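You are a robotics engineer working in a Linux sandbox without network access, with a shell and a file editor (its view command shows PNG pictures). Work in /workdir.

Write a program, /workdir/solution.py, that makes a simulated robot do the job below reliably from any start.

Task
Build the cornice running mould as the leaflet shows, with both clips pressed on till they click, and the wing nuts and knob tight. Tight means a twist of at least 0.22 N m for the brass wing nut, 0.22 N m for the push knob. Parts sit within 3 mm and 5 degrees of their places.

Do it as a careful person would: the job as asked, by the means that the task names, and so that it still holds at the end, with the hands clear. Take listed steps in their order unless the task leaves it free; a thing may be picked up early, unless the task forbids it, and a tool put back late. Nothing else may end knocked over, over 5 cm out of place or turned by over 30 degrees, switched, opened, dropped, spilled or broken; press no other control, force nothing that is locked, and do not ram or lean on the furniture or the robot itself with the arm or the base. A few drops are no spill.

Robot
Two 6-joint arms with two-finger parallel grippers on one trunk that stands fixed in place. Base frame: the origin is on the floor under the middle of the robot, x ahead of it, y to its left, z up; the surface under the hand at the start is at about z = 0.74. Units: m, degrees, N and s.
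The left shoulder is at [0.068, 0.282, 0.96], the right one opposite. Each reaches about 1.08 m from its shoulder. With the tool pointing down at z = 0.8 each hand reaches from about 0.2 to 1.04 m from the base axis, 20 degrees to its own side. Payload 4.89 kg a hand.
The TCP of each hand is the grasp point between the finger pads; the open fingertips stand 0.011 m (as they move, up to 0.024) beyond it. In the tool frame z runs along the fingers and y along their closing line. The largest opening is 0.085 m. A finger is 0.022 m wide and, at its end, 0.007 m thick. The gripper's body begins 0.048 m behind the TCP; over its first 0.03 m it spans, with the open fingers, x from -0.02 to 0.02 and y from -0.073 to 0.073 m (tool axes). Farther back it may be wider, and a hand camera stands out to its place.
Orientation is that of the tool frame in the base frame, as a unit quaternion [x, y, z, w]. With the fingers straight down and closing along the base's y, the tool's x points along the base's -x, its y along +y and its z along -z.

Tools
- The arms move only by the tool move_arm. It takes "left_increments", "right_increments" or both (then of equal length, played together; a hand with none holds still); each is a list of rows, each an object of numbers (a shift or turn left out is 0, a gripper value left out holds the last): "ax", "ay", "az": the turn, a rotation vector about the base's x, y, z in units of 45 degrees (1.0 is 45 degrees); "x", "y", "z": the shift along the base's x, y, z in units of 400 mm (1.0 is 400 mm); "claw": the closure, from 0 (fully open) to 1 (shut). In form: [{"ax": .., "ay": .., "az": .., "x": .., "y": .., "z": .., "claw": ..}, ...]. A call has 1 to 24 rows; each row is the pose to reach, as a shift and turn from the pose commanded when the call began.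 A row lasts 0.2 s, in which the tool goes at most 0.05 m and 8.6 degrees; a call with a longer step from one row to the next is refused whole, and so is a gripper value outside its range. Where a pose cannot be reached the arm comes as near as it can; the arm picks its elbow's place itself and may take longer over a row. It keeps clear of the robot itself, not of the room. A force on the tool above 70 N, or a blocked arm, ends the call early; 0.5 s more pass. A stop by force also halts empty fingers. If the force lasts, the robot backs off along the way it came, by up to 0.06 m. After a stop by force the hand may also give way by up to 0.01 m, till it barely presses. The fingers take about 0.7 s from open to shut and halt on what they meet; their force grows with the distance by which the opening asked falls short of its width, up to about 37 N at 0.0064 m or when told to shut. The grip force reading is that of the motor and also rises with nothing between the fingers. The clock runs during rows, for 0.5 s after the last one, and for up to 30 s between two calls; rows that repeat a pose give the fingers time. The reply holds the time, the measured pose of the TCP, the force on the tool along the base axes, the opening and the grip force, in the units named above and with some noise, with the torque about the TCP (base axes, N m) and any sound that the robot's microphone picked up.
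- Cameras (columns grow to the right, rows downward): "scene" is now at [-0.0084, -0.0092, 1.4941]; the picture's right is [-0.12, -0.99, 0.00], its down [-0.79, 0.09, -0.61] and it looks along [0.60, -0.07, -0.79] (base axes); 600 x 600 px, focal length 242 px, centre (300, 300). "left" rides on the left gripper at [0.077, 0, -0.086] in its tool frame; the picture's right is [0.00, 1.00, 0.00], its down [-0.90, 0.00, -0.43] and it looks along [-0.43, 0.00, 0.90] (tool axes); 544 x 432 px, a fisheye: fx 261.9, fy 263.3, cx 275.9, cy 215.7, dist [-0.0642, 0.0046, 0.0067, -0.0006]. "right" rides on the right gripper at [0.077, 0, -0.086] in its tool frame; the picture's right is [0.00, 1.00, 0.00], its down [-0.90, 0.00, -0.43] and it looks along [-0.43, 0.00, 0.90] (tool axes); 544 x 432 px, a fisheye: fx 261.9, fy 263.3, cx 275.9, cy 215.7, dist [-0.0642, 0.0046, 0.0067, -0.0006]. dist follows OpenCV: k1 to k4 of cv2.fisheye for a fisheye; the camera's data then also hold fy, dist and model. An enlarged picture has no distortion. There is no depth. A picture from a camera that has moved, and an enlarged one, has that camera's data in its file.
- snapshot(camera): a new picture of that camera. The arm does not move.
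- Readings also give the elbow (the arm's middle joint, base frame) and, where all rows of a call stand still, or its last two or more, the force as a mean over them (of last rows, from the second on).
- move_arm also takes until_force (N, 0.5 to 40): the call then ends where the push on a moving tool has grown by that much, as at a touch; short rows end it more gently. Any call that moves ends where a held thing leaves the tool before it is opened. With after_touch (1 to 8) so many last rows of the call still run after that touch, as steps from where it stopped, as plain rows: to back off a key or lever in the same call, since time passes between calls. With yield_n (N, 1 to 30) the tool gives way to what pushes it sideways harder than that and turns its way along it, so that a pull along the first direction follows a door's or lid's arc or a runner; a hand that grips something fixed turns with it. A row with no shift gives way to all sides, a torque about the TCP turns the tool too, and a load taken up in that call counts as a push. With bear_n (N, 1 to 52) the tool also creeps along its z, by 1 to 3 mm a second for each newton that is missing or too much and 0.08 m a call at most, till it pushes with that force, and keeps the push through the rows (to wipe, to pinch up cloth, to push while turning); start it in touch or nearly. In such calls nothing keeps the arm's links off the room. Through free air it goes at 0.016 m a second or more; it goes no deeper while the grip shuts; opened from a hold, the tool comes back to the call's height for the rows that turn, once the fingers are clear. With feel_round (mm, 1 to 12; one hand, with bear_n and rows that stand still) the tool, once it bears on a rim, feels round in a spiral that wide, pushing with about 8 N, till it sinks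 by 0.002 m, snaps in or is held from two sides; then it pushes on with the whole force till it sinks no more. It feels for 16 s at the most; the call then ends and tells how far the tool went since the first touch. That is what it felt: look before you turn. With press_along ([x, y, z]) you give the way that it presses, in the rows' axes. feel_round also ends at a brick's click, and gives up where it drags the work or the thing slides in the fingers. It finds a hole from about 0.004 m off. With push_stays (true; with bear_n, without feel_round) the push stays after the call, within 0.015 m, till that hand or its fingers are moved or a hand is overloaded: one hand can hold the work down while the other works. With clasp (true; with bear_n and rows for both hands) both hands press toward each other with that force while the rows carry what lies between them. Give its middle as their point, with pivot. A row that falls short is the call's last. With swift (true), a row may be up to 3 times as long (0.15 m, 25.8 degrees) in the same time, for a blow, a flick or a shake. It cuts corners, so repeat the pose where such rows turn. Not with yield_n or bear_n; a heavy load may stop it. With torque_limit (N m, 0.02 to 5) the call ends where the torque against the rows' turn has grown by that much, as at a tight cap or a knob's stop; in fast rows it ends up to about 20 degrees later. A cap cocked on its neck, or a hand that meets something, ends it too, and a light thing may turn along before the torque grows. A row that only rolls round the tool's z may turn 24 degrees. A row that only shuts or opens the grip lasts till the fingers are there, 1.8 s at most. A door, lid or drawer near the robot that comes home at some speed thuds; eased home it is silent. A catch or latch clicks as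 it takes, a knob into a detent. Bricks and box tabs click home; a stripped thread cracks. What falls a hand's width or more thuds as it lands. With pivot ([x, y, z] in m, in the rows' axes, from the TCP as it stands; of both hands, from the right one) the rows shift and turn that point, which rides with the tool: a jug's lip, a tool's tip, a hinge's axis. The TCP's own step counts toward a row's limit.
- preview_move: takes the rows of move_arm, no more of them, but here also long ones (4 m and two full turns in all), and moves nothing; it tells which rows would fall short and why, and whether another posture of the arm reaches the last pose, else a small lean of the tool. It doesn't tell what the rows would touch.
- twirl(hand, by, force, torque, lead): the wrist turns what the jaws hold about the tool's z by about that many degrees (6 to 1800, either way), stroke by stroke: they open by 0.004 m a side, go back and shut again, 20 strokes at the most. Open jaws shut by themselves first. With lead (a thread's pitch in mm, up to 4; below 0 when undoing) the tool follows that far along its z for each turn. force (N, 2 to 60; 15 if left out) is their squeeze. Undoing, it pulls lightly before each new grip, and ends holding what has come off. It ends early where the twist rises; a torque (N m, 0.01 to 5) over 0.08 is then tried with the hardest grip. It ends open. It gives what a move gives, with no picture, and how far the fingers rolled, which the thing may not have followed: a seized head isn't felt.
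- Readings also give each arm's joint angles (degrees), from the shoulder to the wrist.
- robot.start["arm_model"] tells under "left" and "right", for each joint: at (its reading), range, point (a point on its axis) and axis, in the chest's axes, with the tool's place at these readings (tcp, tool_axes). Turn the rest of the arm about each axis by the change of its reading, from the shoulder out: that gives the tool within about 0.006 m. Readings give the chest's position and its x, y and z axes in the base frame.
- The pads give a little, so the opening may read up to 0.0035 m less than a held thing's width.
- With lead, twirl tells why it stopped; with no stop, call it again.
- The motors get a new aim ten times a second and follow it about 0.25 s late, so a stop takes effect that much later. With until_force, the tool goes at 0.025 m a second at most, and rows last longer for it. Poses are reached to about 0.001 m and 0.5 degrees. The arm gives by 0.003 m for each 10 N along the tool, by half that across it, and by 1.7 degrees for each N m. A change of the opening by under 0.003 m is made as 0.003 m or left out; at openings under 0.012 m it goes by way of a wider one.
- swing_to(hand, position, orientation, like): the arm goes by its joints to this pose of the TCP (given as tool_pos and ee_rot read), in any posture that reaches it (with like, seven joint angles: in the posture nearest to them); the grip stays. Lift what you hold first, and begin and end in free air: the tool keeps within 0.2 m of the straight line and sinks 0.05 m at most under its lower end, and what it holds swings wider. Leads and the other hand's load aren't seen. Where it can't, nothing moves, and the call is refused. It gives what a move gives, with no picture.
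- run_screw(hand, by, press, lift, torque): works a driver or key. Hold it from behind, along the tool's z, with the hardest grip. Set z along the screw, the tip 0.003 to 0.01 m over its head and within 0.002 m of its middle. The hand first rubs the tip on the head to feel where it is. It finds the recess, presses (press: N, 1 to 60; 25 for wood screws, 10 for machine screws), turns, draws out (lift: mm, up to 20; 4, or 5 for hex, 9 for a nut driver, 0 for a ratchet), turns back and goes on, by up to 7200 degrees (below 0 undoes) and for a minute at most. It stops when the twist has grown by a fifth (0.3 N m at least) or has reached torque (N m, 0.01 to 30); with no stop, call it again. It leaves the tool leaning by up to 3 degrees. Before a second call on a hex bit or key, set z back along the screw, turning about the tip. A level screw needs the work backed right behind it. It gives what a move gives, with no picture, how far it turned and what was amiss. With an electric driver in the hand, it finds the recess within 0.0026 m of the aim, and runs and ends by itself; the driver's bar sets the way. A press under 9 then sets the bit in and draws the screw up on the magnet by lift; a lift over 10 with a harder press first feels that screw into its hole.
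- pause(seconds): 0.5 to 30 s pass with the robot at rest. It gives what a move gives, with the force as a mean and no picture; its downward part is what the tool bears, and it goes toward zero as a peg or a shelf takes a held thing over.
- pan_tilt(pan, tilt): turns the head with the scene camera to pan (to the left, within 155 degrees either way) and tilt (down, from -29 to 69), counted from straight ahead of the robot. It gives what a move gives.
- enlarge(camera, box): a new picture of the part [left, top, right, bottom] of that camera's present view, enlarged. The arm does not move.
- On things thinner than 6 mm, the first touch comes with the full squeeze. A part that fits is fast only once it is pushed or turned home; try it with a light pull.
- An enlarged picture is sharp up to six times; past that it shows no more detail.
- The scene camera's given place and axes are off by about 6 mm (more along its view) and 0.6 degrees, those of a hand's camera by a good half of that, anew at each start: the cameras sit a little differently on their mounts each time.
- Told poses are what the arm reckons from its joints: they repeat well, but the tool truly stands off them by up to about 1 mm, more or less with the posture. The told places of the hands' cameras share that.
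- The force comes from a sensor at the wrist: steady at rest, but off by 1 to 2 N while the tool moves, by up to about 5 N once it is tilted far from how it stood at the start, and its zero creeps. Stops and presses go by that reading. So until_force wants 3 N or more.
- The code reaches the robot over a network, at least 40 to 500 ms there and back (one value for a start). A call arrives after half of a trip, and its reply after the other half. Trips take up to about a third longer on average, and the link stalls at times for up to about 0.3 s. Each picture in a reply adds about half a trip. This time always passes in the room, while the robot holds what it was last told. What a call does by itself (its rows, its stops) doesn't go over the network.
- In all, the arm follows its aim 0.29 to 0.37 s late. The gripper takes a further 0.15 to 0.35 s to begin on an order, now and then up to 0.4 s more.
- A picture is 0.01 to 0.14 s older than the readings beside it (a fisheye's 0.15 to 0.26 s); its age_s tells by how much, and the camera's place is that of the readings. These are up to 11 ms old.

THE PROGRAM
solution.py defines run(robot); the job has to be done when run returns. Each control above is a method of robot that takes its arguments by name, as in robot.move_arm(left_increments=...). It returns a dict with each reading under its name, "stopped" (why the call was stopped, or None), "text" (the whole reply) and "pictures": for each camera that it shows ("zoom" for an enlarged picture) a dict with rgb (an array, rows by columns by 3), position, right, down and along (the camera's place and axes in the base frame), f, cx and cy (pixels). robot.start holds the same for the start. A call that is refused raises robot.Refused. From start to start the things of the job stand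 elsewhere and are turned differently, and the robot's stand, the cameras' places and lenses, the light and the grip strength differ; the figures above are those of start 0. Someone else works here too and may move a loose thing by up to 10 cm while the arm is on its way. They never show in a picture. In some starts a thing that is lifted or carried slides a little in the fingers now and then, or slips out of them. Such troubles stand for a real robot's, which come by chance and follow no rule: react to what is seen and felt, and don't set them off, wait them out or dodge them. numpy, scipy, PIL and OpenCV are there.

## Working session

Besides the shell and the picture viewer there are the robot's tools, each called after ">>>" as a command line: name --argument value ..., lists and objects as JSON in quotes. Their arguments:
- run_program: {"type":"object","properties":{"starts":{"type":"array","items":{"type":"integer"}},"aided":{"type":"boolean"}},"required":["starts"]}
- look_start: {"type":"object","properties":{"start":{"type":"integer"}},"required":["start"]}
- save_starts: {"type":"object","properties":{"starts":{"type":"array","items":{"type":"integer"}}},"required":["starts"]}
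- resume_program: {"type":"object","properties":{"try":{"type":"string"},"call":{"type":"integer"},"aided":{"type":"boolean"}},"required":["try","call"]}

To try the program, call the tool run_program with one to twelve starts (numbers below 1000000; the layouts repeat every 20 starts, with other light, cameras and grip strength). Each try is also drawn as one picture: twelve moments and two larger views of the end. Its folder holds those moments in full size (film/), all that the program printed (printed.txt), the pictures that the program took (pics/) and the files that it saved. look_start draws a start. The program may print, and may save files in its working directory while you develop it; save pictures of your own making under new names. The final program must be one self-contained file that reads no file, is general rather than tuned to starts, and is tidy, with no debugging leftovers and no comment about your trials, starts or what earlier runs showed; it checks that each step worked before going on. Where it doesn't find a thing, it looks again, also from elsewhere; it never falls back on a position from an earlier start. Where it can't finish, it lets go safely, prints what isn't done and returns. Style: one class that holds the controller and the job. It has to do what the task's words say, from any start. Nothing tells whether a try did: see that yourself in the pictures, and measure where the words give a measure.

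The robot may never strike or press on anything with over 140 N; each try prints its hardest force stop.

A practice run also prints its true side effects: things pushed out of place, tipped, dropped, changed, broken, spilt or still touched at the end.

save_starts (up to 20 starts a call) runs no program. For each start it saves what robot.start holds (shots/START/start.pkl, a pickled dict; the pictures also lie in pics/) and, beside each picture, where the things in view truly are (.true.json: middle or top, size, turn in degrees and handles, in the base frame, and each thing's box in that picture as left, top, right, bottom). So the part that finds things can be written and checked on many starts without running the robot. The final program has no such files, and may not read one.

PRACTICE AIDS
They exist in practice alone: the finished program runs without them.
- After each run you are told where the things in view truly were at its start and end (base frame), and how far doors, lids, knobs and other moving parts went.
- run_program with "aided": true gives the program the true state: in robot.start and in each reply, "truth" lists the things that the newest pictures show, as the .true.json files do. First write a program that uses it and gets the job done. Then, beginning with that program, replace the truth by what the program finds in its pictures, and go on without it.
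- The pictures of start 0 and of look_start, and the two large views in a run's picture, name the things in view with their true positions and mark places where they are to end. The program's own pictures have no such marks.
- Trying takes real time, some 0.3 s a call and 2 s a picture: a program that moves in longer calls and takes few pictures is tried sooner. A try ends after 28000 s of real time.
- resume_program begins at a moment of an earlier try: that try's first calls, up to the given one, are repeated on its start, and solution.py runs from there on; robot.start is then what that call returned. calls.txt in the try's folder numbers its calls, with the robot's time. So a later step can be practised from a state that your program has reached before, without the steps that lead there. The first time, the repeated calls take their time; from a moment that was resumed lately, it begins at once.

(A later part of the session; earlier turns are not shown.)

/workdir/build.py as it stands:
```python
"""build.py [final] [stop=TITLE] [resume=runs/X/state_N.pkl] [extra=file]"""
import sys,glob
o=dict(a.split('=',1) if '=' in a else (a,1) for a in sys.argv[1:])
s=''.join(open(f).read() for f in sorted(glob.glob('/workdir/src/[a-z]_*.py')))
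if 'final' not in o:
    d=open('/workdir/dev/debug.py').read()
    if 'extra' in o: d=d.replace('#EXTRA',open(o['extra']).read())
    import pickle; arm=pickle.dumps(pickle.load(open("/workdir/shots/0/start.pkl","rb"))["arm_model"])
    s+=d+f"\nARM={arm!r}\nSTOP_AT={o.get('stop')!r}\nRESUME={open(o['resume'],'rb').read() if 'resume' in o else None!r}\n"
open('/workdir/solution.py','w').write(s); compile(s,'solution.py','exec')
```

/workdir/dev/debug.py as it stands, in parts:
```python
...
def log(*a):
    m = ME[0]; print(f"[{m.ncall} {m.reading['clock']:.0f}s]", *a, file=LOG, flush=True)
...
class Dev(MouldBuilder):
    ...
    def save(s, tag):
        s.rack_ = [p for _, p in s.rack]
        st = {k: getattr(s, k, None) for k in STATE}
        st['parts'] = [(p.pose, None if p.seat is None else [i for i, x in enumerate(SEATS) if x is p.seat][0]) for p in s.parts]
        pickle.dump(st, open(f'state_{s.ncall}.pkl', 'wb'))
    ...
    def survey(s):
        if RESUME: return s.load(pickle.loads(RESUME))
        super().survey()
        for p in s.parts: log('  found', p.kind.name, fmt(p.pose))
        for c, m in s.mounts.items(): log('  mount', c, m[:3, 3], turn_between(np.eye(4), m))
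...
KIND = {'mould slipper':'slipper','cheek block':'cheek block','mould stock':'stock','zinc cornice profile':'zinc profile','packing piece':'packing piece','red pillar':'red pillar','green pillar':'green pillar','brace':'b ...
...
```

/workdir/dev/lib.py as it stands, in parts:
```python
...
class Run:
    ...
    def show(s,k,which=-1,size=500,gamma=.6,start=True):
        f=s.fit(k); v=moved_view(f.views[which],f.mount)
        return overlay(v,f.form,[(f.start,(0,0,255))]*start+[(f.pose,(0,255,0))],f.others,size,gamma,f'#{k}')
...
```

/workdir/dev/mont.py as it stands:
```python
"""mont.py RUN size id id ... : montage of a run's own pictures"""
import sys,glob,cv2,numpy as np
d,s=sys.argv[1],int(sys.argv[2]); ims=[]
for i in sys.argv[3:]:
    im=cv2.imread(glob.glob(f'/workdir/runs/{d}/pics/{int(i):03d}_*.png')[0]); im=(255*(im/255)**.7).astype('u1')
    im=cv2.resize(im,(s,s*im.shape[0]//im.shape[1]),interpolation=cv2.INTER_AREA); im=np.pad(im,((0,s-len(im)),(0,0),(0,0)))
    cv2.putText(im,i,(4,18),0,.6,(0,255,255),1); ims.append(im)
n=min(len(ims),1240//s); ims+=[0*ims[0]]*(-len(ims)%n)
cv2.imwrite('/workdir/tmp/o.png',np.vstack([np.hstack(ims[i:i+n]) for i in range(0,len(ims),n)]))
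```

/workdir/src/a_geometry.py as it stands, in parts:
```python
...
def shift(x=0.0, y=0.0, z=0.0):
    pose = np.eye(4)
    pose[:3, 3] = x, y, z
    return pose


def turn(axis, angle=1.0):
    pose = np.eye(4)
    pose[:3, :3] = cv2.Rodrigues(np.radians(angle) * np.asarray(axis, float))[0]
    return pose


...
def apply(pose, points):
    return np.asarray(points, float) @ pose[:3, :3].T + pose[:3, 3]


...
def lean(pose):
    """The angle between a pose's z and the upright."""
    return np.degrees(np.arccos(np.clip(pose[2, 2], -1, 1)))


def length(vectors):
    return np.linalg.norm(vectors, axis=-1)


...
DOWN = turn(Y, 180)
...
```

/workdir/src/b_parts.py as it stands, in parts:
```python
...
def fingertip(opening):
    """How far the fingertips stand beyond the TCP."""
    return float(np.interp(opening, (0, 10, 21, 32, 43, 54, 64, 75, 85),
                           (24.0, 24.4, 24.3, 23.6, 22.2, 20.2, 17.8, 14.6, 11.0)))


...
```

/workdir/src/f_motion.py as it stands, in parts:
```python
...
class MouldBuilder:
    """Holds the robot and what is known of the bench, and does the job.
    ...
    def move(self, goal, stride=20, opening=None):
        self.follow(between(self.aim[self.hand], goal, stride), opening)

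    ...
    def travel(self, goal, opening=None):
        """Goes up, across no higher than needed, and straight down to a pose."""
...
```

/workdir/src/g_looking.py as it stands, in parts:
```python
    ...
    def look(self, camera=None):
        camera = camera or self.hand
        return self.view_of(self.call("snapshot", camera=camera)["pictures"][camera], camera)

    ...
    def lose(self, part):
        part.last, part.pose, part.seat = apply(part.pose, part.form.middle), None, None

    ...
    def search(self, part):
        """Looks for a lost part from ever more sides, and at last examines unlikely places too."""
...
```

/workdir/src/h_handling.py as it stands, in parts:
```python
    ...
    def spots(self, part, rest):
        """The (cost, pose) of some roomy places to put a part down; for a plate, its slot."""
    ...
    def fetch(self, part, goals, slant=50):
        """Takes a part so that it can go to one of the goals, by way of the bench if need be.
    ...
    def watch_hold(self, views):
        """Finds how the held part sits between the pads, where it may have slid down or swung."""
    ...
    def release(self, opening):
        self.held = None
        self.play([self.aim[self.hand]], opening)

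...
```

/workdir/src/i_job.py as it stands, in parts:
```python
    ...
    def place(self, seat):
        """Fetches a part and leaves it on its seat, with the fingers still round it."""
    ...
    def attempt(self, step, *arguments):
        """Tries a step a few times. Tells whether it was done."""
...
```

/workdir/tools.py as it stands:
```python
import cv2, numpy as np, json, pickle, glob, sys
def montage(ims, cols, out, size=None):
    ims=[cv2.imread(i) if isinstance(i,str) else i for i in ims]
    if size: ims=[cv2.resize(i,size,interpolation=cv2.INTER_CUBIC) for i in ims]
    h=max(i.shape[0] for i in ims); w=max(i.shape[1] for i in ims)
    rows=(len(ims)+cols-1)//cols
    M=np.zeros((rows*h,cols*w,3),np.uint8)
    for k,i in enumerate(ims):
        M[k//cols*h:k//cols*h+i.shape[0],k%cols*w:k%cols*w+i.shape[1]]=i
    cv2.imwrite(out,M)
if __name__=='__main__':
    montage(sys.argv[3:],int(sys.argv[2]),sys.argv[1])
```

>>> run_program --starts '[88,87]' --aided true

```text
start 88: the program ran to its end; ended at 1328 s after 743 calls; force stops 0; side effects: none; picture: runs/033_start88/film.png
truly, at the start (base frame, m): mould slipper middle [0.347, 0.024, 0.8], turned -94.0 degrees; cheek block middle [0.265, -0.376, 0.76], turned -79.0 degrees; cheek block middle [0.535, -0.35, 0.76], turned 26.0 degrees; mould stock middle [0.435, 0.21, 0.811], turned -90.0 degrees; zinc cornice profile middle [0.435, 0.27, 0.794], turned -90.0 degrees; packing piece middle [0.37, 0.33, 0.805], turned -90.0 degrees; red pillar middle [0.536, -0.002, 0.772], turned 80.0 degrees; brace middle [0.586, -0.266, 0.745], turned 177.0 degrees; green pillar middle [0.228, -0.061, 0.777], turned -145.0 degrees; brace middle [0.575, -0.109, 0.745], turned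 -83.0 degrees; saddle clip middle [0.267, 0.087, 0.751], turned -132.0 degrees; saddle clip middle [0.483, 0.0, 0.751], turned 10.0 degrees; brass wing nut middle [0.435, -0.368, 0.75], turned 26.0 degrees; brass wing nut middle [0.341, -0.147, 0.75], turned -5.0 degrees; push knob middle [0.283, -0.227, 0.763], turned -175.0 degrees; running mould leaflet middle [0.738, 0.071, 0.873], turned -97.0 degrees
truly, at the end (base frame, m): mould slipper middle [0.325, -0.029, 0.8], turned -106.0 degrees; cheek block middle [0.331, -0.008, 0.78], turned -106.0 degrees; cheek block middle [0.316, -0.061, 0.78], turned 74.0 degrees; mould stock middle [0.387, -0.046, 0.799], turned -106.0 degrees; zinc cornice profile middle [0.385, -0.054, 0.782], turned -106.0 degrees; packing piece middle [0.321, -0.042, 0.793], turned -106.0 degrees; red pillar middle [0.356, 0.082, 0.792], turned 66.0 degrees; brace middle [0.365, -0.099, 0.84], turned -151.0 degrees; green pillar middle [0.294, -0.139, 0.797], turned -142.0 degrees; brace middle [0.395, 0.01, 0.83], turned -61.0 degrees; saddle clip middle [0.391, -0.049, 0.822], turned -106.0 degrees; saddle clip middle [0.486, -0.076, 0.822], turned 74.0 degrees; brass wing nut middle [0.294, -0.14, 0.855], turned 16.0 degrees; brass wing nut middle [0.357, 0.082, 0.845], turned 110.0 degrees; push knob middle [0.435, -0.06, 0.868], turned 145.0 degrees; running mould leaflet middle [0.738, 0.071, 0.873], turned -97.0 degrees
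The mould is built.
JUDGE ok

start 87: the program ran to its end; ended at 1569 s after 787 calls; force stops 0; side effects: none; picture: runs/033_start87/film.png
truly, at the start (base frame, m): mould slipper middle [0.355, 0.06, 0.8], turned -90.0 degrees; cheek block middle [0.261, -0.071, 0.76], turned 115.0 degrees; cheek block middle [0.265, 0.123, 0.76], turned 23.0 degrees; mould stock middle [0.435, 0.26, 0.811], turned -90.0 degrees; zinc cornice profile middle [0.435, 0.32, 0.794], turned -90.0 degrees; packing piece middle [0.37, 0.38, 0.805], turned -90.0 degrees; red pillar middle [0.534, 0.166, 0.751], turned -4.0 degrees; brace middle [0.532, 0.111, 0.745], turned -2.0 degrees; green pillar middle [0.503, -0.211, 0.777], turned -156.0 degrees; brace middle [0.647, -0.221, 0.745], turned 9.0 degrees; saddle clip middle [0.605, 0.156, 0.751], turned -38.0 degrees; saddle clip middle [0.485, 0.203, 0.751], turned 125.0 degrees; brass wing nut middle [0.575, -0.119, 0.75], turned -76.0 degrees; brass wing nut middle [0.236, -0.304, 0.75], turned -176.0 degrees; push knob middle [0.448, -0.072, 0.763], turned -107.0 degrees; running mould leaflet middle [0.753, 0.102, 0.873], turned -93.0 degrees
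truly, at the end (base frame, m): mould slipper middle [0.325, -0.046, 0.8], turned -105.0 degrees; cheek block middle [0.316, -0.077, 0.78], turned 75.0 degrees; cheek block middle [0.331, -0.025, 0.78], turned 75.0 degrees; mould stock middle [0.387, -0.064, 0.799], turned -106.0 degrees; zinc cornice profile middle [0.385, -0.071, 0.782], turned -106.0 degrees; packing piece middle [0.322, -0.059, 0.793], turned -105.0 degrees; red pillar middle [0.356, 0.066, 0.792], turned 97.0 degrees; brace middle [0.396, -0.007, 0.83], turned -61.0 degrees; green pillar middle [0.294, -0.157, 0.797], turned -135.0 degrees; brace middle [0.365, -0.116, 0.84], turned 30.0 degrees; saddle clip middle [0.486, -0.093, 0.822], turned -106.0 degrees; saddle clip middle [0.391, -0.066, 0.822], turned 74.0 degrees; brass wing nut middle [0.356, 0.065, 0.845], turned -72.0 degrees; brass wing nut middle [0.294, -0.157, 0.855], turned -59.0 degrees; push knob middle [0.435, -0.077, 0.868], turned -94.0 degrees; running mould leaflet middle [0.753, 0.102, 0.873], turned -93.0 degrees
The mould is built.
JUDGE ok
```

```bash
cd /workdir && grep -n "RESUME" -B1 -A12 dev/debug.py | cut -c1-190 | head -40; ls runs/033_start88 | grep state | sort -t_ -k2 -n | tr '\n' ' '; grep -n "STEP" runs/033_start88/dev.txt | tail -3; grep "STEP" runs/033_start87/dev.txt | tail -3;  ls runs/032_start87/pics | grep png | sed 's/.png//; s/_left/L/; s/_right/R/; s/_zoom/z/; s/_scene/S/' | sort -n | awk '$1+0>560' | tr '\n' ' '
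```

```text
54-    def survey(s):
55:        if RESUME: return s.load(pickle.loads(RESUME))
56-        super().survey()
57-        for p in s.parts: log('  found', p.kind.name, fmt(p.pose))
58-        for c, m in s.mounts.items(): log('  mount', c, m[:3, 3], turn_between(np.eye(4), m))
59-    def fit_part(s, seat):
60-        if any(x is seat for x in getattr(s, 'had', ())): return
61-        if seat.title == STOP_AT: raise KeyboardInterrupt
62-        log('STEP', seat.title); s.save(seat.title)
63-        return super().fit_part(seat)
64-    def set_out(s):
65-        if s.stock.seat: return
66-        s.save('set_out'); return super().set_out()
67-def traced(name, show):
state_33.pkl state_90.pkl state_140.pkl state_167.pkl state_195.pkl state_228.pkl state_266.pkl state_298.pkl state_330.pkl state_357.pkl state_407.pkl state_442.pkl state_476.pkl state_570.pkl state_667.pkl state_742.pkl 338:[476 768s] STEP red side's wing nut
377:[570 960s] STEP green side's wing nut
413:[667 1160s] STEP knob
[497 918s] STEP red side's wing nut
[581 1115s] STEP green side's wing nut
[709 1382s] STEP knob
567R 568z 571R 572z 641R 645R 646z 648R 649z 660R 662R 663z 665R 666z 675R 677R 679z 681R 682z 691R 693R 694z 696R 697z 707R 709R 710z 712R 713z 717R 718z 721R 722z 725R 727R 728z 731R 732z 738R 739z 741R 742z 744R 746R 747z 749R 750z 762R 764R 765z 767R 768z 772R 773z 776R 777z 780R 782R 783z 785R 786z 793R 794z 797R 798z 801R 803R 804z 806R 807z 810S 811z 812z 813z 816R 818R 820R 822R 825L 827L 829L 832L 834L 835z 837L 838z 840L 841z 843L 844z 847R 848z 850R 851z 853R 854z 856R 857z 861L 862z 864L 865z 867L 868z 870L 871z 873L 874z 876L 877z 882R 884R 885z 887R 888z 894R 896R 897z 899R 900z 904R 905z 908R 909z 912R 914R 915z 917R 918z 924R 925z 928R 929z 933R 935R 936z 938R 939z 944R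 946R 947z 949R 950z 954R 955z 958R 959z 962R 964R 965z 967R 968z 975R 976z 979R 980z 984R 986R 987z 989R 990z 994R 995z 998R 999z 1010R 1011z 1014R 1015z 1018R 1020R 1021z 1023R 1024z 1029R 1030z 1033R 1034z 1040R 1049R 1050z 1052R 1053z 1060R 1061z 1064R 1065z 1070R 1071z 1076R 1077z 1079R 1080z 1082R 1083z 1088R 1089z 1094R 1095z 1161R 1163R 1167R 1168z 1170R 1171z 1178R 1179z 1182R 1183z 1238R 
```

```bash
cd /workdir && python3 dev/mont.py 032_start87 205 646 663 679 694 710 728 739 747 765 783 804 835 885 897 915 936 947 965 987 1021 1034 1050 1065 1080; sed -n 44,53p dev/debug.py | cut -c1-260
```

```text
    def save(s, tag):
        s.rack_ = [p for _, p in s.rack]
        st = {k: getattr(s, k, None) for k in STATE}
        st['parts'] = [(p.pose, None if p.seat is None else [i for i, x in enumerate(SEATS) if x is p.seat][0]) for p in s.parts]
        pickle.dump(st, open(f'state_{s.ncall}.pkl', 'wb'))
    def load(s, st):
        for k in STATE: setattr(s, k, st[k])
        s.rack = [(RACK, p) for p in s.rack_]
        for p, (pose, i) in zip(s.parts, st['parts']): p.pose = pose; p.seat = None if i is None else SEATS[i]
        s.had = [p.seat for p in s.parts]
```

View /workdir/tmp/o.png

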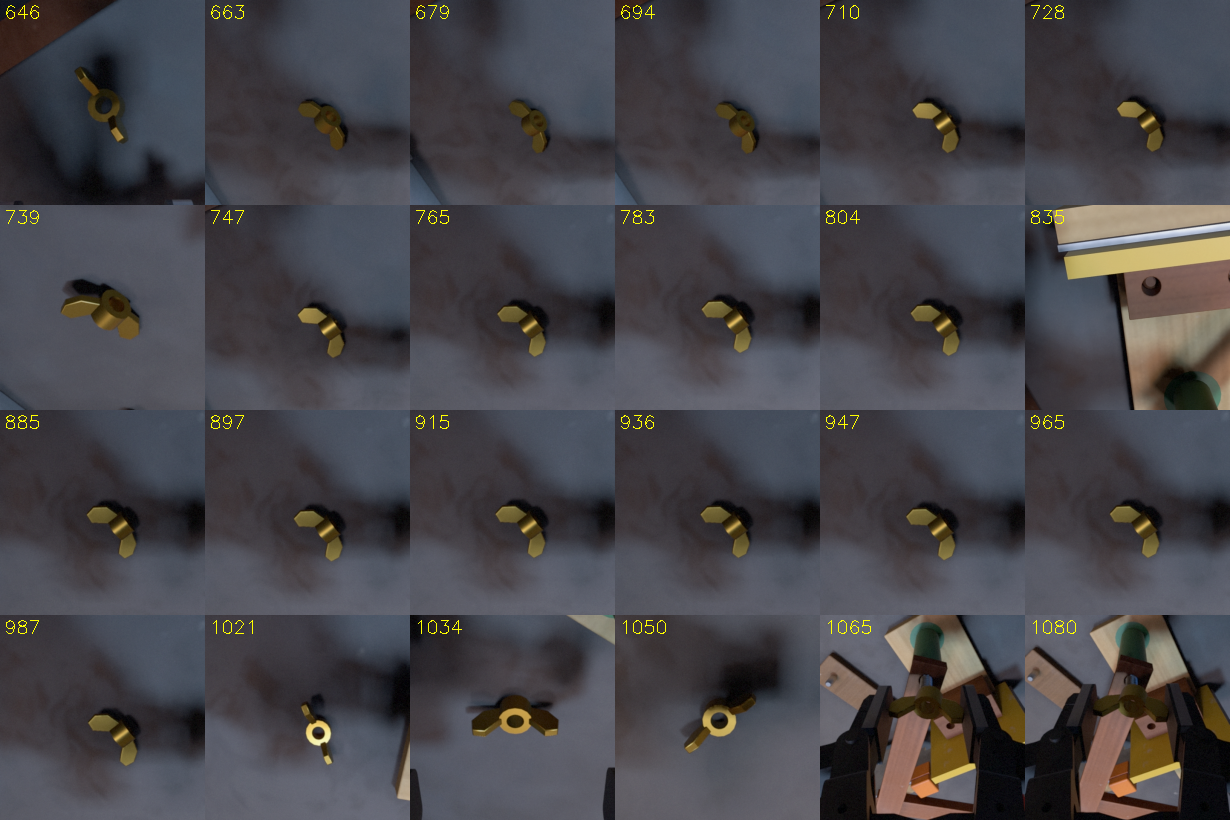

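```bash
cd /workdir && sed -n 67,200p dev/debug.py | cut -c1-200 | grep -v "^    " | head -24; cat > dev/nuts.py <<'E'
NAMES = ['wing nut'] * 7
def truth_of(s, part, near):
    T = [t for t in s.robot.snapshot(camera=s.hand)['truth'] if KIND.get(t['name']) == part.kind.name]
    if not T: return '?'
    t = min(T, key=lambda t: length(1000 * np.array(t['centre']) - near))
    return f"T{(1000 * np.array(t['centre']) - (0, 0, 740)).round().astype(int).tolist()} y{t['yaw']} t{t['tilt']}"
def mid(p): return apply(p.pose, p.form.middle) if p.pose is not None else p.last
def est(p): return 'None' if p.pose is None else f"E{(mid(p) - (0, 0, 740)).round().astype(int).tolist()} t{lean(p.pose):.0f}"
_search = Dev.search
def _s2(s, part):
    _search(s, part); log('@found', est(part), truth_of(s, part, mid(part)))
Dev.search = _s2
_rr = MouldBuilder.reach_round
def _rr2(s, part, option):
    g = option.grip; log('@grip', est(part), truth_of(s, part, mid(part)), f"w{option.width} lean{lean(part.pose @ g @ DOWN):.0f} z{g[:3, 2].round(1)} tip{apply(g, Z * fingertip(option.width)).round()} -> t{lean(option.place.pose):.0f}")
    _rr(s, part, option)
Dev.reach_round = _rr2
import builtins
def print(*a, **k):
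    if 'file' in k or not str(a[0]).startswith('Setback'): builtins.print(*a, **k)
    else: log('@', *a)
def _build(s):
    s.survey(); s.site = s.slipper.pose; s.save('x'); rng = np.random.default_rng()
    def up(part):
        end = s.fetch(part, lambda: s.spots(part, part.kind.rests[0]), slant=3)
        s.travel(shift(z=rng.uniform(40, 110)) @ end.tool); s.watch_hold([s.look()])
        s.move(s.aim[s.hand] @ turn((X, Y)[rng.integers(2)], rng.uniform(-25, 25)))
    for name in NAMES:
        part = [p for p in s.parts if p.kind.name == name][0]; n = s.ncall
        ok = s.attempt(up, part); log('@DONE', name, ok, s.ncall - n)
        if not ok: break
        s.release(85); s.lose(part)
    raise KeyboardInterrupt
Dev.build = _build
E
python3 build.py extra=dev/nuts.py
```

```text
def traced(name, show):
traced('plan', lambda s, r, part, *a, **k: f"{part.kind.name} {fmt(part.pose)} -> " + ('None' if r is None else f"{r.hand} c{r.cost:.1f} w{r.width} o{r.pick.opening:.0f} {fmt(r.pick.tool @ DOWN)} {fmt
traced('take', lambda s, r, part, o: f"{part.kind.name} {r} o{s.opening():.1f}")
traced('choose_site', lambda s, r: fmt(r))
traced('shove', lambda s, r, p: p.kind.name)
traced('put_down', lambda s, r, end: fmt(end.pose))
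traced('search', lambda s, r, p: f'{p.kind.name} {fmt(p.pose)}')
traced('examine', lambda s, r, p, m, pose: f'{p.kind.name} {fmt(pose)} -> {fmt(p.pose)}')
traced('line_up', lambda s, r, seat, *a: f"{a} err {s.tool()[:3,3] - s.over(seat, *a)[:3,3]}")
traced('enter', lambda s, r, *a: r)
traced('push_home', lambda s, r, seat, *a: f"short {s.rise_over(seat):.1f}")
for _n in ('follow', 'feel', 'fetch', 'set_aside', 'find', 'calibrate'):
def _wind(s, part, angles, **k):
Dev.wind = _wind
traced('tighten', lambda s, r, part: f"turned {part.turned:.0f} idle {s.twist()} {s.__dict__.pop('tw', [])}")
traced('tamp', lambda s, r, part, f: f"{part.kind.name} proud {r:.1f}")
traced('start_nut', lambda s, r, seat: f"rise {s.rise_over(seat):.1f} hold {s.hold[:3,3]}")
for _n in ('inspect', 'place', 'settle_plate', 'snap_clip'): _mk(_n)
KIND = {'mould slipper':'slipper','cheek block':'cheek block','mould stock':'stock','zinc cornice profile':'zinc profile','packing piece':'packing piece','red pillar':'red pillar','green pillar':'gree
def judge(d):
#EXTRA
def run(robot):
```

>>> run_program --starts '[88,87,86]' --aided true

```text
start 88: the program ran to its end; ended at 44 s after 17 calls; force stops 0; side effects: none; picture: runs/034_start88/film.png
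truly, at the start (base frame, m): mould slipper middle [0.347, 0.024, 0.8], turned -94.0 degrees; cheek block middle [0.265, -0.376, 0.76], turned -79.0 degrees; cheek block middle [0.535, -0.35, 0.76], turned 26.0 degrees; mould stock middle [0.435, 0.21, 0.811], turned -90.0 degrees; zinc cornice profile middle [0.435, 0.27, 0.794], turned -90.0 degrees; packing piece middle [0.37, 0.33, 0.805], turned -90.0 degrees; red pillar middle [0.536, -0.002, 0.772], turned 80.0 degrees; brace middle [0.586, -0.266, 0.745], turned 177.0 degrees; green pillar middle [0.228, -0.061, 0.777], turned -145.0 degrees; brace middle [0.575, -0.109, 0.745], turned -83.0 degrees; saddle clip middle [0.267, 0.087, 0.751], turned -132.0 degrees; saddle clip middle [0.483, 0.0, 0.751], turned 10.0 degrees; brass wing nut middle [0.435, -0.368, 0.75], turned 26.0 degrees; brass wing nut middle [0.341, -0.147, 0.75], turned -5.0 degrees; push knob middle [0.283, -0.227, 0.763], turned -175.0 degrees; running mould leaflet middle [0.738, 0.071, 0.873], turned -97.0 degrees
truly, at the end (base frame, m): mould slipper middle [0.347, 0.024, 0.8], turned -94.0 degrees; cheek block middle [0.265, -0.376, 0.76], turned -79.0 degrees; cheek block middle [0.535, -0.35, 0.76], turned 26.0 degrees; mould stock middle [0.435, 0.21, 0.811], turned -90.0 degrees; zinc cornice profile middle [0.435, 0.27, 0.794], turned -90.0 degrees; packing piece middle [0.37, 0.33, 0.805], turned -90.0 degrees; red pillar middle [0.536, -0.002, 0.772], turned 80.0 degrees; brace middle [0.586, -0.266, 0.745], turned 177.0 degrees; green pillar middle [0.228, -0.061, 0.777], turned -145.0 degrees; brace middle [0.575, -0.109, 0.745], turned -83.0 degrees; saddle clip middle [0.267, 0.087, 0.751], turned -132.0 degrees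; saddle clip middle [0.483, 0.0, 0.751], turned 10.0 degrees; brass wing nut middle [0.435, -0.368, 0.75], turned 26.0 degrees; brass wing nut middle [0.341, -0.147, 0.75], turned -5.0 degrees; push knob middle [0.283, -0.227, 0.763], turned -175.0 degrees; carton leaflet middle [0.769, -0.625, 0.873], turned -90.0 degrees
te = s.slipper.pose; s.save('x'); rng = np.random.default_rng()
    ~~~~~~~~^^
  File "solution.py", line 2186, in survey
    super().survey()
    ~~~~~~~~~~~~~~^^
  File "solution.py", line 1427, in survey
    self.calibrate(hand)
    ~~~~~~~~~~~~~~^^^^^^
  File "solution.py", line 2220, in method
    try: return getattr(MouldBuilder, name)(s, *a, **k)
                ~~~~~~~~~~~~~~~~~~~~~~~~~~~^^^^^^^^^^^^
  File "solution.py", line 1409, in calibrate
    result = fit([moved_view(view, mount) for view in views], self.slipper.form, pose,
                 (20, 20, 0, 0, 0, 4), reach=reach, mount_play=(4, 4, 6, 0.5, 0.5, 0.5))
  File "solution.py", line 2149, in fit
    log(f"   fit#{len(FITS)} {who} {NAMES[id(form)]} s{r.support:.2f}/{r.weakest:.2f} n{r.count} d{d} r{turn_between(pose, r.pose) @ R}")
                                    ~~~~~^^^^^^^^^^
IndexError: list index out of range

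JUDGE red side's cheek block [426.1 -53.9 -20. ] y15 t0; green side's cheek block [372.  -53.9 -20. ] y15 t0

start 87: the program ran to its end; ended at 49 s after 17 calls; force stops 0; side effects: none; picture: runs/034_start87/film.png
truly, at the start (base frame, m): mould slipper middle [0.355, 0.06, 0.8], turned -90.0 degrees; cheek block middle [0.261, -0.071, 0.76], turned 115.0 degrees; cheek block middle [0.265, 0.123, 0.76], turned 23.0 degrees; mould stock middle [0.435, 0.26, 0.811], turned -90.0 degrees; zinc cornice profile middle [0.435, 0.32, 0.794], turned -90.0 degrees; packing piece middle [0.37, 0.38, 0.805], turned -90.0 degrees; red pillar middle [0.534, 0.166, 0.751], turned -4.0 degrees; brace middle [0.532, 0.111, 0.745], turned -2.0 degrees; green pillar middle [0.503, -0.211, 0.777], turned -156.0 degrees; brace middle [0.647, -0.221, 0.745], turned 9.0 degrees; saddle clip middle [0.605, 0.156, 0.751], turned -38.0 degrees; saddle clip middle [0.485, 0.203, 0.751], turned 125.0 degrees; brass wing nut middle [0.575, -0.119, 0.75], turned -76.0 degrees; brass wing nut middle [0.236, -0.304, 0.75], turned -176.0 degrees; push knob middle [0.448, -0.072, 0.763], turned -107.0 degrees; running mould leaflet middle [0.753, 0.102, 0.873], turned -93.0 degrees
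truly, at the end (base frame, m): mould slipper middle [0.355, 0.06, 0.8], turned -90.0 degrees; cheek block middle [0.261, -0.071, 0.76], turned 115.0 degrees; cheek block middle [0.265, 0.123, 0.76], turned 23.0 degrees; mould stock middle [0.435, 0.26, 0.811], turned -90.0 degrees; zinc cornice profile middle [0.435, 0.32, 0.794], turned -90.0 degrees; packing piece middle [0.37, 0.38, 0.805], turned -90.0 degrees; red pillar middle [0.534, 0.166, 0.751], turned -4.0 degrees; brace middle [0.532, 0.111, 0.745], turned -2.0 degrees; green pillar middle [0.503, -0.211, 0.777], turned -156.0 degrees; brace middle [0.647, -0.221, 0.745], turned 9.0 degrees; saddle clip middle [0.605, 0.156, 0.751], turned -38.0 degrees; saddle clip middle [0.485, 0.203, 0.751], turned 125.0 degrees; brass wing nut middle [0.575, -0.119, 0.75], turned -76.0 degrees; brass wing nut middle [0.236, -0.304, 0.75], turned -176.0 degrees; push knob middle [0.448, -0.072, 0.763], turned -107.0 degrees; carton leaflet middle [0.769, -0.575, 0.873], turned -90.0 degrees
te = s.slipper.pose; s.save('x'); rng = np.random.default_rng()
    ~~~~~~~~^^
  File "solution.py", line 2186, in survey
    super().survey()
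    ~~~~~~~~~~~~~~^^
  File "solution.py", line 1427, in survey
    self.calibrate(hand)
    ~~~~~~~~~~~~~~^^^^^^
  File "solution.py", line 2220, in method
    try: return getattr(MouldBuilder, name)(s, *a, **k)
                ~~~~~~~~~~~~~~~~~~~~~~~~~~~^^^^^^^^^^^^
  File "solution.py", line 1409, in calibrate
    result = fit([moved_view(view, mount) for view in views], self.slipper.form, pose,
                 (20, 20, 0, 0, 0, 4), reach=reach, mount_play=(4, 4, 6, 0.5, 0.5, 0.5))
  File "solution.py", line 2149, in fit
    log(f"   fit#{len(FITS)} {who} {NAMES[id(form)]} s{r.support:.2f}/{r.weakest:.2f} n{r.count} d{d} r{turn_between(pose, r.pose) @ R}")
                                    ~~~~~^^^^^^^^^^
IndexError: list index out of range

JUDGE red side's cheek block [-41.6 -90.  -20. ] y-67 t0; green side's cheek block [-95.8 -90.  -20. ] y-67 t0

start 86: the program ran to its end; ended at 49 s after 17 calls; force stops 0; side effects: none; picture: runs/034_start86/film.png
truly, at the start (base frame, m): mould slipper middle [0.441, 0.196, 0.8], turned 4.0 degrees; cheek block middle [0.247, -0.227, 0.76], turned 38.0 degrees; cheek block middle [0.538, -0.169, 0.76], turned -12.0 degrees; mould stock middle [0.435, 0.36, 0.811], turned -90.0 degrees; zinc cornice profile middle [0.435, 0.42, 0.794], turned -90.0 degrees; packing piece middle [0.37, 0.48, 0.805], turned -90.0 degrees; red pillar middle [0.315, -0.066, 0.772], turned -102.0 degrees; brace middle [0.486, 0.001, 0.745], turned -98.0 degrees; green pillar middle [0.228, 0.074, 0.777], turned -99.0 degrees; brace middle [0.55, -0.024, 0.745], turned -95.0 degrees; saddle clip middle [0.226, 0.338, 0.751], turned 83.0 degrees; saddle clip middle [0.377, 0.022, 0.751], turned -156.0 degrees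; brass wing nut middle [0.311, 0.037, 0.75], turned 122.0 degrees; brass wing nut middle [0.558, -0.253, 0.75], turned 44.0 degrees; push knob middle [0.332, -0.143, 0.763], turned 96.0 degrees; running mould leaflet middle [0.697, 0.132, 0.873], turned -90.0 degrees
truly, at the end (base frame, m): mould slipper middle [0.441, 0.196, 0.8], turned 4.0 degrees; cheek block middle [0.247, -0.227, 0.76], turned 38.0 degrees; cheek block middle [0.538, -0.169, 0.76], turned -12.0 degrees; mould stock middle [0.435, 0.36, 0.811], turned -90.0 degrees; zinc cornice profile middle [0.435, 0.42, 0.794], turned -90.0 degrees; packing piece middle [0.37, 0.48, 0.805], turned -90.0 degrees; red pillar middle [0.315, -0.066, 0.772], turned -102.0 degrees; brace middle [0.486, 0.001, 0.745], turned -98.0 degrees; green pillar middle [0.228, 0.074, 0.777], turned -99.0 degrees; brace middle [0.55, -0.024, 0.745], turned -95.0 degrees; saddle clip middle [0.226, 0.338, 0.751], turned 83.0 degrees; saddle clip middle [0.377, 0.022, 0.751], turned -156.0 degrees; brass wing nut middle [0.311, 0.037, 0.75], turned 122.0 degrees; brass wing nut middle [0.558, -0.253, 0.75], turned 44.0 degrees; push knob middle [0.332, -0.143, 0.763], turned 96.0 degrees; running mould leaflet middle [0.697, 0.132, 0.873], turned -90.0 degrees
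te = s.slipper.pose; s.save('x'); rng = np.random.default_rng()
    ~~~~~~~~^^
  File "solution.py", line 2186, in survey
    super().survey()
    ~~~~~~~~~~~~~~^^
  File "solution.py", line 1427, in survey
    self.calibrate(hand)
    ~~~~~~~~~~~~~~^^^^^^
  File "solution.py", line 2220, in method
    try: return getattr(MouldBuilder, name)(s, *a, **k)
                ~~~~~~~~~~~~~~~~~~~~~~~~~~~^^^^^^^^^^^^
  File "solution.py", line 1409, in calibrate
    result = fit([moved_view(view, mount) for view in views], self.slipper.form, pose,
                 (20, 20, 0, 0, 0, 4), reach=reach, mount_play=(4, 4, 6, 0.5, 0.5, 0.5))
  File "solution.py", line 2149, in fit
    log(f"   fit#{len(FITS)} {who} {NAMES[id(form)]} s{r.support:.2f}/{r.weakest:.2f} n{r.count} d{d} r{turn_between(pose, r.pose) @ R}")
                                    ~~~~~^^^^^^^^^^
IndexError: list index out of range

JUDGE red side's cheek block [  92.7 -370.9  -20. ] y-16 t0; green side's cheek block [  38.6 -370.9  -20. ] y-16 t0
```

```bash
cd /workdir && sed -i 's/NAMES/TO_DROP/; s/\* 7/* 10/' dev/nuts.py && for n in mid est truth_of _search _rr _build; do grep -c "^def $n(\|^$n =" dev/debug.py src/*.py | grep -v ":0"; done; python3 build.py extra=dev/nuts.py
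```

```text
(no output)
```

>>> run_program --starts '[88,87]' --aided true

```text
start 88: the program ran to its end; ended at 2527 s after 959 calls; force stops 0; side effects: none; picture: runs/035_start88/film.png
truly, at the start (base frame, m): mould slipper middle [0.347, 0.024, 0.8], turned -94.0 degrees; cheek block middle [0.265, -0.376, 0.76], turned -79.0 degrees; cheek block middle [0.535, -0.35, 0.76], turned 26.0 degrees; mould stock middle [0.435, 0.21, 0.811], turned -90.0 degrees; zinc cornice profile middle [0.435, 0.27, 0.794], turned -90.0 degrees; packing piece middle [0.37, 0.33, 0.805], turned -90.0 degrees; red pillar middle [0.536, -0.002, 0.772], turned 80.0 degrees; brace middle [0.586, -0.266, 0.745], turned 177.0 degrees; green pillar middle [0.228, -0.061, 0.777], turned -145.0 degrees; brace middle [0.575, -0.109, 0.745], turned -83.0 degrees; saddle clip middle [0.267, 0.087, 0.751], turned -132.0 degrees; saddle clip middle [0.483, 0.0, 0.751], turned 10.0 degrees; brass wing nut middle [0.435, -0.368, 0.75], turned 26.0 degrees; brass wing nut middle [0.341, -0.147, 0.75], turned -5.0 degrees; push knob middle [0.283, -0.227, 0.763], turned -175.0 degrees; running mould leaflet middle [0.738, 0.071, 0.873], turned -97.0 degrees
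truly, at the end (base frame, m): mould slipper middle [0.347, 0.024, 0.8], turned -94.0 degrees; cheek block middle [0.265, -0.376, 0.76], turned -79.0 degrees; cheek block middle [0.535, -0.35, 0.76], turned 26.0 degrees; mould stock middle [0.435, 0.21, 0.811], turned -90.0 degrees; zinc cornice profile middle [0.435, 0.27, 0.794], turned -90.0 degrees; packing piece middle [0.37, 0.33, 0.805], turned -90.0 degrees; red pillar middle [0.536, -0.002, 0.772], turned 80.0 degrees; brace middle [0.586, -0.266, 0.745], turned 177.0 degrees; green pillar middle [0.228, -0.061, 0.777], turned -145.0 degrees; brace middle [0.576, -0.109, 0.745], turned -83.0 degrees; saddle clip middle [0.267, 0.087, 0.751], turned -132.0 degrees; saddle clip middle [0.483, 0.0, 0.751], turned 10.0 degrees; brass wing nut middle [0.435, -0.368, 0.75], turned 26.0 degrees; brass wing nut middle [0.572, -0.179, 0.755], turned -176.0 degrees; push knob middle [0.283, -0.227, 0.763], turned -175.0 degrees; carton leaflet middle [0.769, -0.625, 0.873], turned -90.0 degrees
JUDGE red side's cheek block [426.1 -53.9 -20. ] y15 t0; green side's cheek block [372.  -53.9 -20. ] y15 t0

start 87: the program ran to its end; ended at 3312 s after 1703 calls; force stops 0; side effects: none; picture: runs/035_start87/film.png
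truly, at the start (base frame, m): mould slipper middle [0.355, 0.06, 0.8], turned -90.0 degrees; cheek block middle [0.261, -0.071, 0.76], turned 115.0 degrees; cheek block middle [0.265, 0.123, 0.76], turned 23.0 degrees; mould stock middle [0.435, 0.26, 0.811], turned -90.0 degrees; zinc cornice profile middle [0.435, 0.32, 0.794], turned -90.0 degrees; packing piece middle [0.37, 0.38, 0.805], turned -90.0 degrees; red pillar middle [0.534, 0.166, 0.751], turned -4.0 degrees; brace middle [0.532, 0.111, 0.745], turned -2.0 degrees; green pillar middle [0.503, -0.211, 0.777], turned -156.0 degrees; brace middle [0.647, -0.221, 0.745], turned 9.0 degrees; saddle clip middle [0.605, 0.156, 0.751], turned -38.0 degrees; saddle clip middle [0.485, 0.203, 0.751], turned 125.0 degrees; brass wing nut middle [0.575, -0.119, 0.75], turned -76.0 degrees; brass wing nut middle [0.236, -0.304, 0.75], turned -176.0 degrees; push knob middle [0.448, -0.072, 0.763], turned -107.0 degrees; running mould leaflet middle [0.753, 0.102, 0.873], turned -93.0 degrees
truly, at the end (base frame, m): mould slipper middle [0.355, 0.06, 0.8], turned -90.0 degrees; cheek block middle [0.261, -0.071, 0.76], turned 115.0 degrees; cheek block middle [0.265, 0.123, 0.76], turned 23.0 degrees; mould stock middle [0.435, 0.26, 0.811], turned -90.0 degrees; zinc cornice profile middle [0.435, 0.32, 0.794], turned -90.0 degrees; packing piece middle [0.37, 0.38, 0.805], turned -90.0 degrees; red pillar middle [0.534, 0.166, 0.751], turned -4.0 degrees; brace middle [0.532, 0.111, 0.745], turned -2.0 degrees; green pillar middle [0.503, -0.211, 0.777], turned -156.0 degrees; brace middle [0.647, -0.221, 0.745], turned 9.0 degrees; saddle clip middle [0.605, 0.156, 0.751], turned -38.0 degrees; saddle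 clip middle [0.485, 0.203, 0.751], turned 125.0 degrees; brass wing nut middle [0.575, -0.119, 0.75], turned -76.0 degrees; brass wing nut middle [0.518, -0.324, 0.748], turned -124.0 degrees; push knob middle [0.448, -0.072, 0.763], turned -107.0 degrees; cornice middle [0.47, -0.46, 0.757], turned -6.0 degrees
JUDGE red side's cheek block [-41.6 -90.  -20. ] y-67 t0; green side's cheek block [-95.8 -90.  -20. ] y-67 t0
```

```bash
cd /workdir && grep -h "@DONE" runs/035_*/dev.txt | awk '{printf "%s/%s ",$(NF-1),$NF}'; echo; grep -h "@ Setback" runs/035_*/dev.txt | cut -d' ' -f5- | sort | uniq -c; cat > dev/nd.py <<'E'
import sys,re,glob,collections
C=collections.defaultdict(list); F=collections.Counter()
for d in sorted(glob.glob(f'/workdir/runs/{sys.argv[1]}_*')):
    L=[l for l in open(d+'/dev.txt') if '@' in l or ' take ' in l]
    for i,l in enumerate(L):
        g=re.search(r'\[(\d+) .*@(grip|found) E.*? t(\d+) T.* t(\d+)(?: w(\S+) lean(\d+) z(\[.*\]) tip(\[.*\]) -> t(\d+))?',l)
        if not g: continue
        if g[2]=='found': F[int(g[4])//5*5,round(int(g[3])/10)*10]+=1; continue
        ok='True' in L[i+1]; nxt=next((re.search(r'T\[.* t(\d+)',m) for m in L[i+1:] if 'T[' in m or 'DONE' in m),None)
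        C[f'true{g[4]} est{round(int(g[3])/5)*5} w{g[5]} lean{round(int(g[6])/15)*15} ->{g[9]}'].append(('' if ok else f'FAIL@{d[-2:]}:{g[1]}>')+(nxt[1] if nxt else 'done'))
print('found (true,est):',sorted(F.items()))
for k in sorted(C): print(k,dict(collections.Counter(C[k])))
E
python3 dev/nd.py 035 | cut -c1-400
```

```text
True/35 True/137 True/24 True/114 True/615 False/661 True/35 True/94 False/784 
     12 the fingers did not close on the wing nut.
      2 the wing nut could not be moved.
      1 the wing nut has turned in the fingers.
     11 the wing nut is nowhere to be seen.Traceback (most recent call last):
  File "/workdir/dev/nd.py", line 10, in <module>
    C[f'true{g[4]} est{round(int(g[3])/5)*5} w{g[5]} lean{round(int(g[6])/15)*15} ->{g[9]}'].append(('' if ok else f'FAIL@{d[-2:]}:{g[1]}>')+(nxt[1] if nxt else 'done'))
                                                                ~~~^^^^^^
TypeError: int() argument must be a string, a bytes-like object or a real number, not 'NoneType'
```

```bash
cd /workdir && sed -i 's/T\.\* t(\\d+)(?:/T.*? t(\\d+)(?:/; s/T\\\[\.\* t(/T\\[.*? t(/' dev/nd.py && python3 dev/nd.py 035 | cut -c1-400
```

```text
found (true,est): [((0, 0), 5), ((90, 90), 40), ((120, 120), 3), ((120, 130), 2), ((140, 140), 1), ((160, 180), 2)]
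true0 est0 w16 lean0 ->0 {'done': 7, '0': 4}
true0 est0 w16 lean15 ->0 {'0': 1}
true0 est0 w16 lean30 ->0 {'0': 1}
true124 est125 w42 lean0 ->90 {'90': 4}
true124 est125 w42 lean15 ->90 {'90': 1}
true143 est145 w42 lean30 ->90 {'90': 1}
true90 est90 w42 lean0 ->90 {'0': 1, '90': 3, 'FAIL@87:289>0': 1, 'FAIL@87:758>124': 1, 'FAIL@87:831>124': 1, 'FAIL@87:904>0': 1, 'FAIL@87:1016>124': 1, 'FAIL@87:1195>124': 1, 'FAIL@88:105>0': 1}
true90 est90 w42 lean15 ->90 {'FAIL@87:982>90': 1}
true90 est90 w42 lean30 ->90 {'FAIL@87:690>124': 1, 'FAIL@87:1396>90': 1}
true90 est90 w42 lean45 ->0 {'FAIL@87:107>90': 1, 'FAIL@87:1493>90': 1}
```

```bash
cd /workdir && grep -h "!! take" runs/035_*/dev.txt | awk '{printf "%s ",$NF}'; echo; grep -h -A1 "@grip.* t90 T" runs/035_*/dev.txt | grep -v "^--" | sed 's/.*@grip//; s/the fingers did not close on the wing nut//; s/^\[[0-9]* [0-9]*s\]//; s/  */ /g; s/wing nut//' | paste - - | cut -c1-150
```

```text
o10.8 o14.9 o0.0 o0.0 o0.0 o4.1 o0.0 o15.1 o15.1 o16.8 o0.0 o14.8 
 E[459, -296, 8] t90 T[459, -296, 8] y-119.0 t90 w42 lean45 z[-0. -0.7 -0.7] tip[-0. -2. 10.] -> t0	 !! take o10.8
 E[440, -296, 8] t90 T[440, -295, 8] y-160.0 t90 w42 lean0 z[-0. -1. 0.] tip[-0. -9. 12.] -> t90	 take  True o41.3
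 E[530, -284, 8] t90 T[529, -283, 8] y-180.0 t90 w42 lean0 z[0. 1. 0.] tip[ 0. 9. 12.] -> t90	 take  True o42.0
 E[516, -297, 8] t90 T[516, -296, 8] y-91.0 t90 w42 lean0 z[0. 1. 0.] tip[ 0. 9. 12.] -> t90	 !! take o14.9
 E[501, -345, 8] t90 T[501, -345, 8] y-2.0 t90 w42 lean0 z[0. 1. 0.] tip[ 0. 9. 12.] -> t90	 take  True o42.0
 E[502, -352, 8] t90 T[501, -352, 8] y-91.0 t90 w42 lean0 z[-0. -1. 0.] tip[-0. -9. 12.] -> t90	 take  True o41.3
 E[543, -342, 8] t90 T[543, -341, 8] y-53.0 t90 w42 lean30 z[-0. -0.9 0.5] tip[-0. -3. 14.] -> t90	 move_arm {} (537.0,-346.1,26.4 y-142.9 l30.1) F[0.
 E[558, -324, 8] t90 T[558, -324, 8] y-90.0 t90 w42 lean0 z[0. 1. 0.] tip[ 0. 9. 12.] -> t90	 move_arm {} (560.5,-323.6,23.8 y-1.0 l0.3) F[0.0, -0.5, 
 E[530, -339, 8] t90 T[530, -338, 8] y91.0 t90 w42 lean0 z[0. 1. 0.] tip[ 0. 9. 12.] -> t90	 !! take o0.0
 E[503, -353, 8] t90 T[502, -352, 8] y-89.0 t90 w42 lean0 z[-0. -1. 0.] tip[-0. -9. 12.] -> t90	 !! take o4.1
 E[479, -284, 8] t90 T[479, -284, 8] y80.0 t90 w42 lean15 z[ 0. 1. -0.3] tip[ 0. 6. 11.] -> t90	 !! take o0.0
 E[496, -284, 8] t90 T[496, -284, 8] y29.0 t90 w42 lean0 z[0. 1. 0.] tip[ 0. 9. 12.] -> t90	 !! take o15.1
 E[542, -348, 8] t90 T[542, -348, 8] y91.0 t90 w42 lean0 z[-0. -1. 0.] tip[-0. -9. 12.] -> t90	 !! take o15.1
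 E[538, -343, 8] t90 T[538, -342, 8] y-60.0 t90 w42 lean30 z[-0. -0.9 0.5] tip[-0. -3. 14.] -> t90	 !! take o16.8
 E[542, -346, 8] t90 T[541, -346, 8] y-74.0 t90 w42 lean45 z[ 0. 0.7 -0.7] tip[ 0. 2. 10.] -> t0	 !! take o0.0
 E[477, -103, 8] t90 T[476, -103, 8] y35.0 t90 w42 lean0 z[-0. -1. 0.] tip[-0. -9. 12.] -> t90	 !! take o14.8
```

```bash
cd /workdir && cat > tmp/t.py <<'E'
exec(open('/workdir/dev/lib.py').read())
import re
ims=[]
for name in '035_start87','035_start88':
    R=Run(name); ks=[i for i,f in enumerate(R.F) if f['name']=='wing nut' and len(f['views'])==4 and abs(lean(f['pose'])-90)<.01]
    sup={int(g[1]):float(g[2]) for g in map(lambda l:re.search(r'fit#(\d+) measured .* s([\d.]+)/',l),open(R.dir+'/dev.txt')) if g}
    ks=[k for k in ks if sup[k]>.45]; print(len(ks),np.percentile([sup[k] for k in ks],[10,50,90,100]))
    for k in ks[1],ks[len(ks)//2]:
        ims+=[R.show(k,w,310,start=False) for w in (1,3)]
cv2.imwrite('tmp/o.png',np.vstack([np.hstack(ims[:4]),np.hstack(ims[4:])]))
E
python3 tmp/t.py
```

```text
163 [0.47 0.52 0.56 0.63]
8 [0.54 0.56 0.57 0.57]
```

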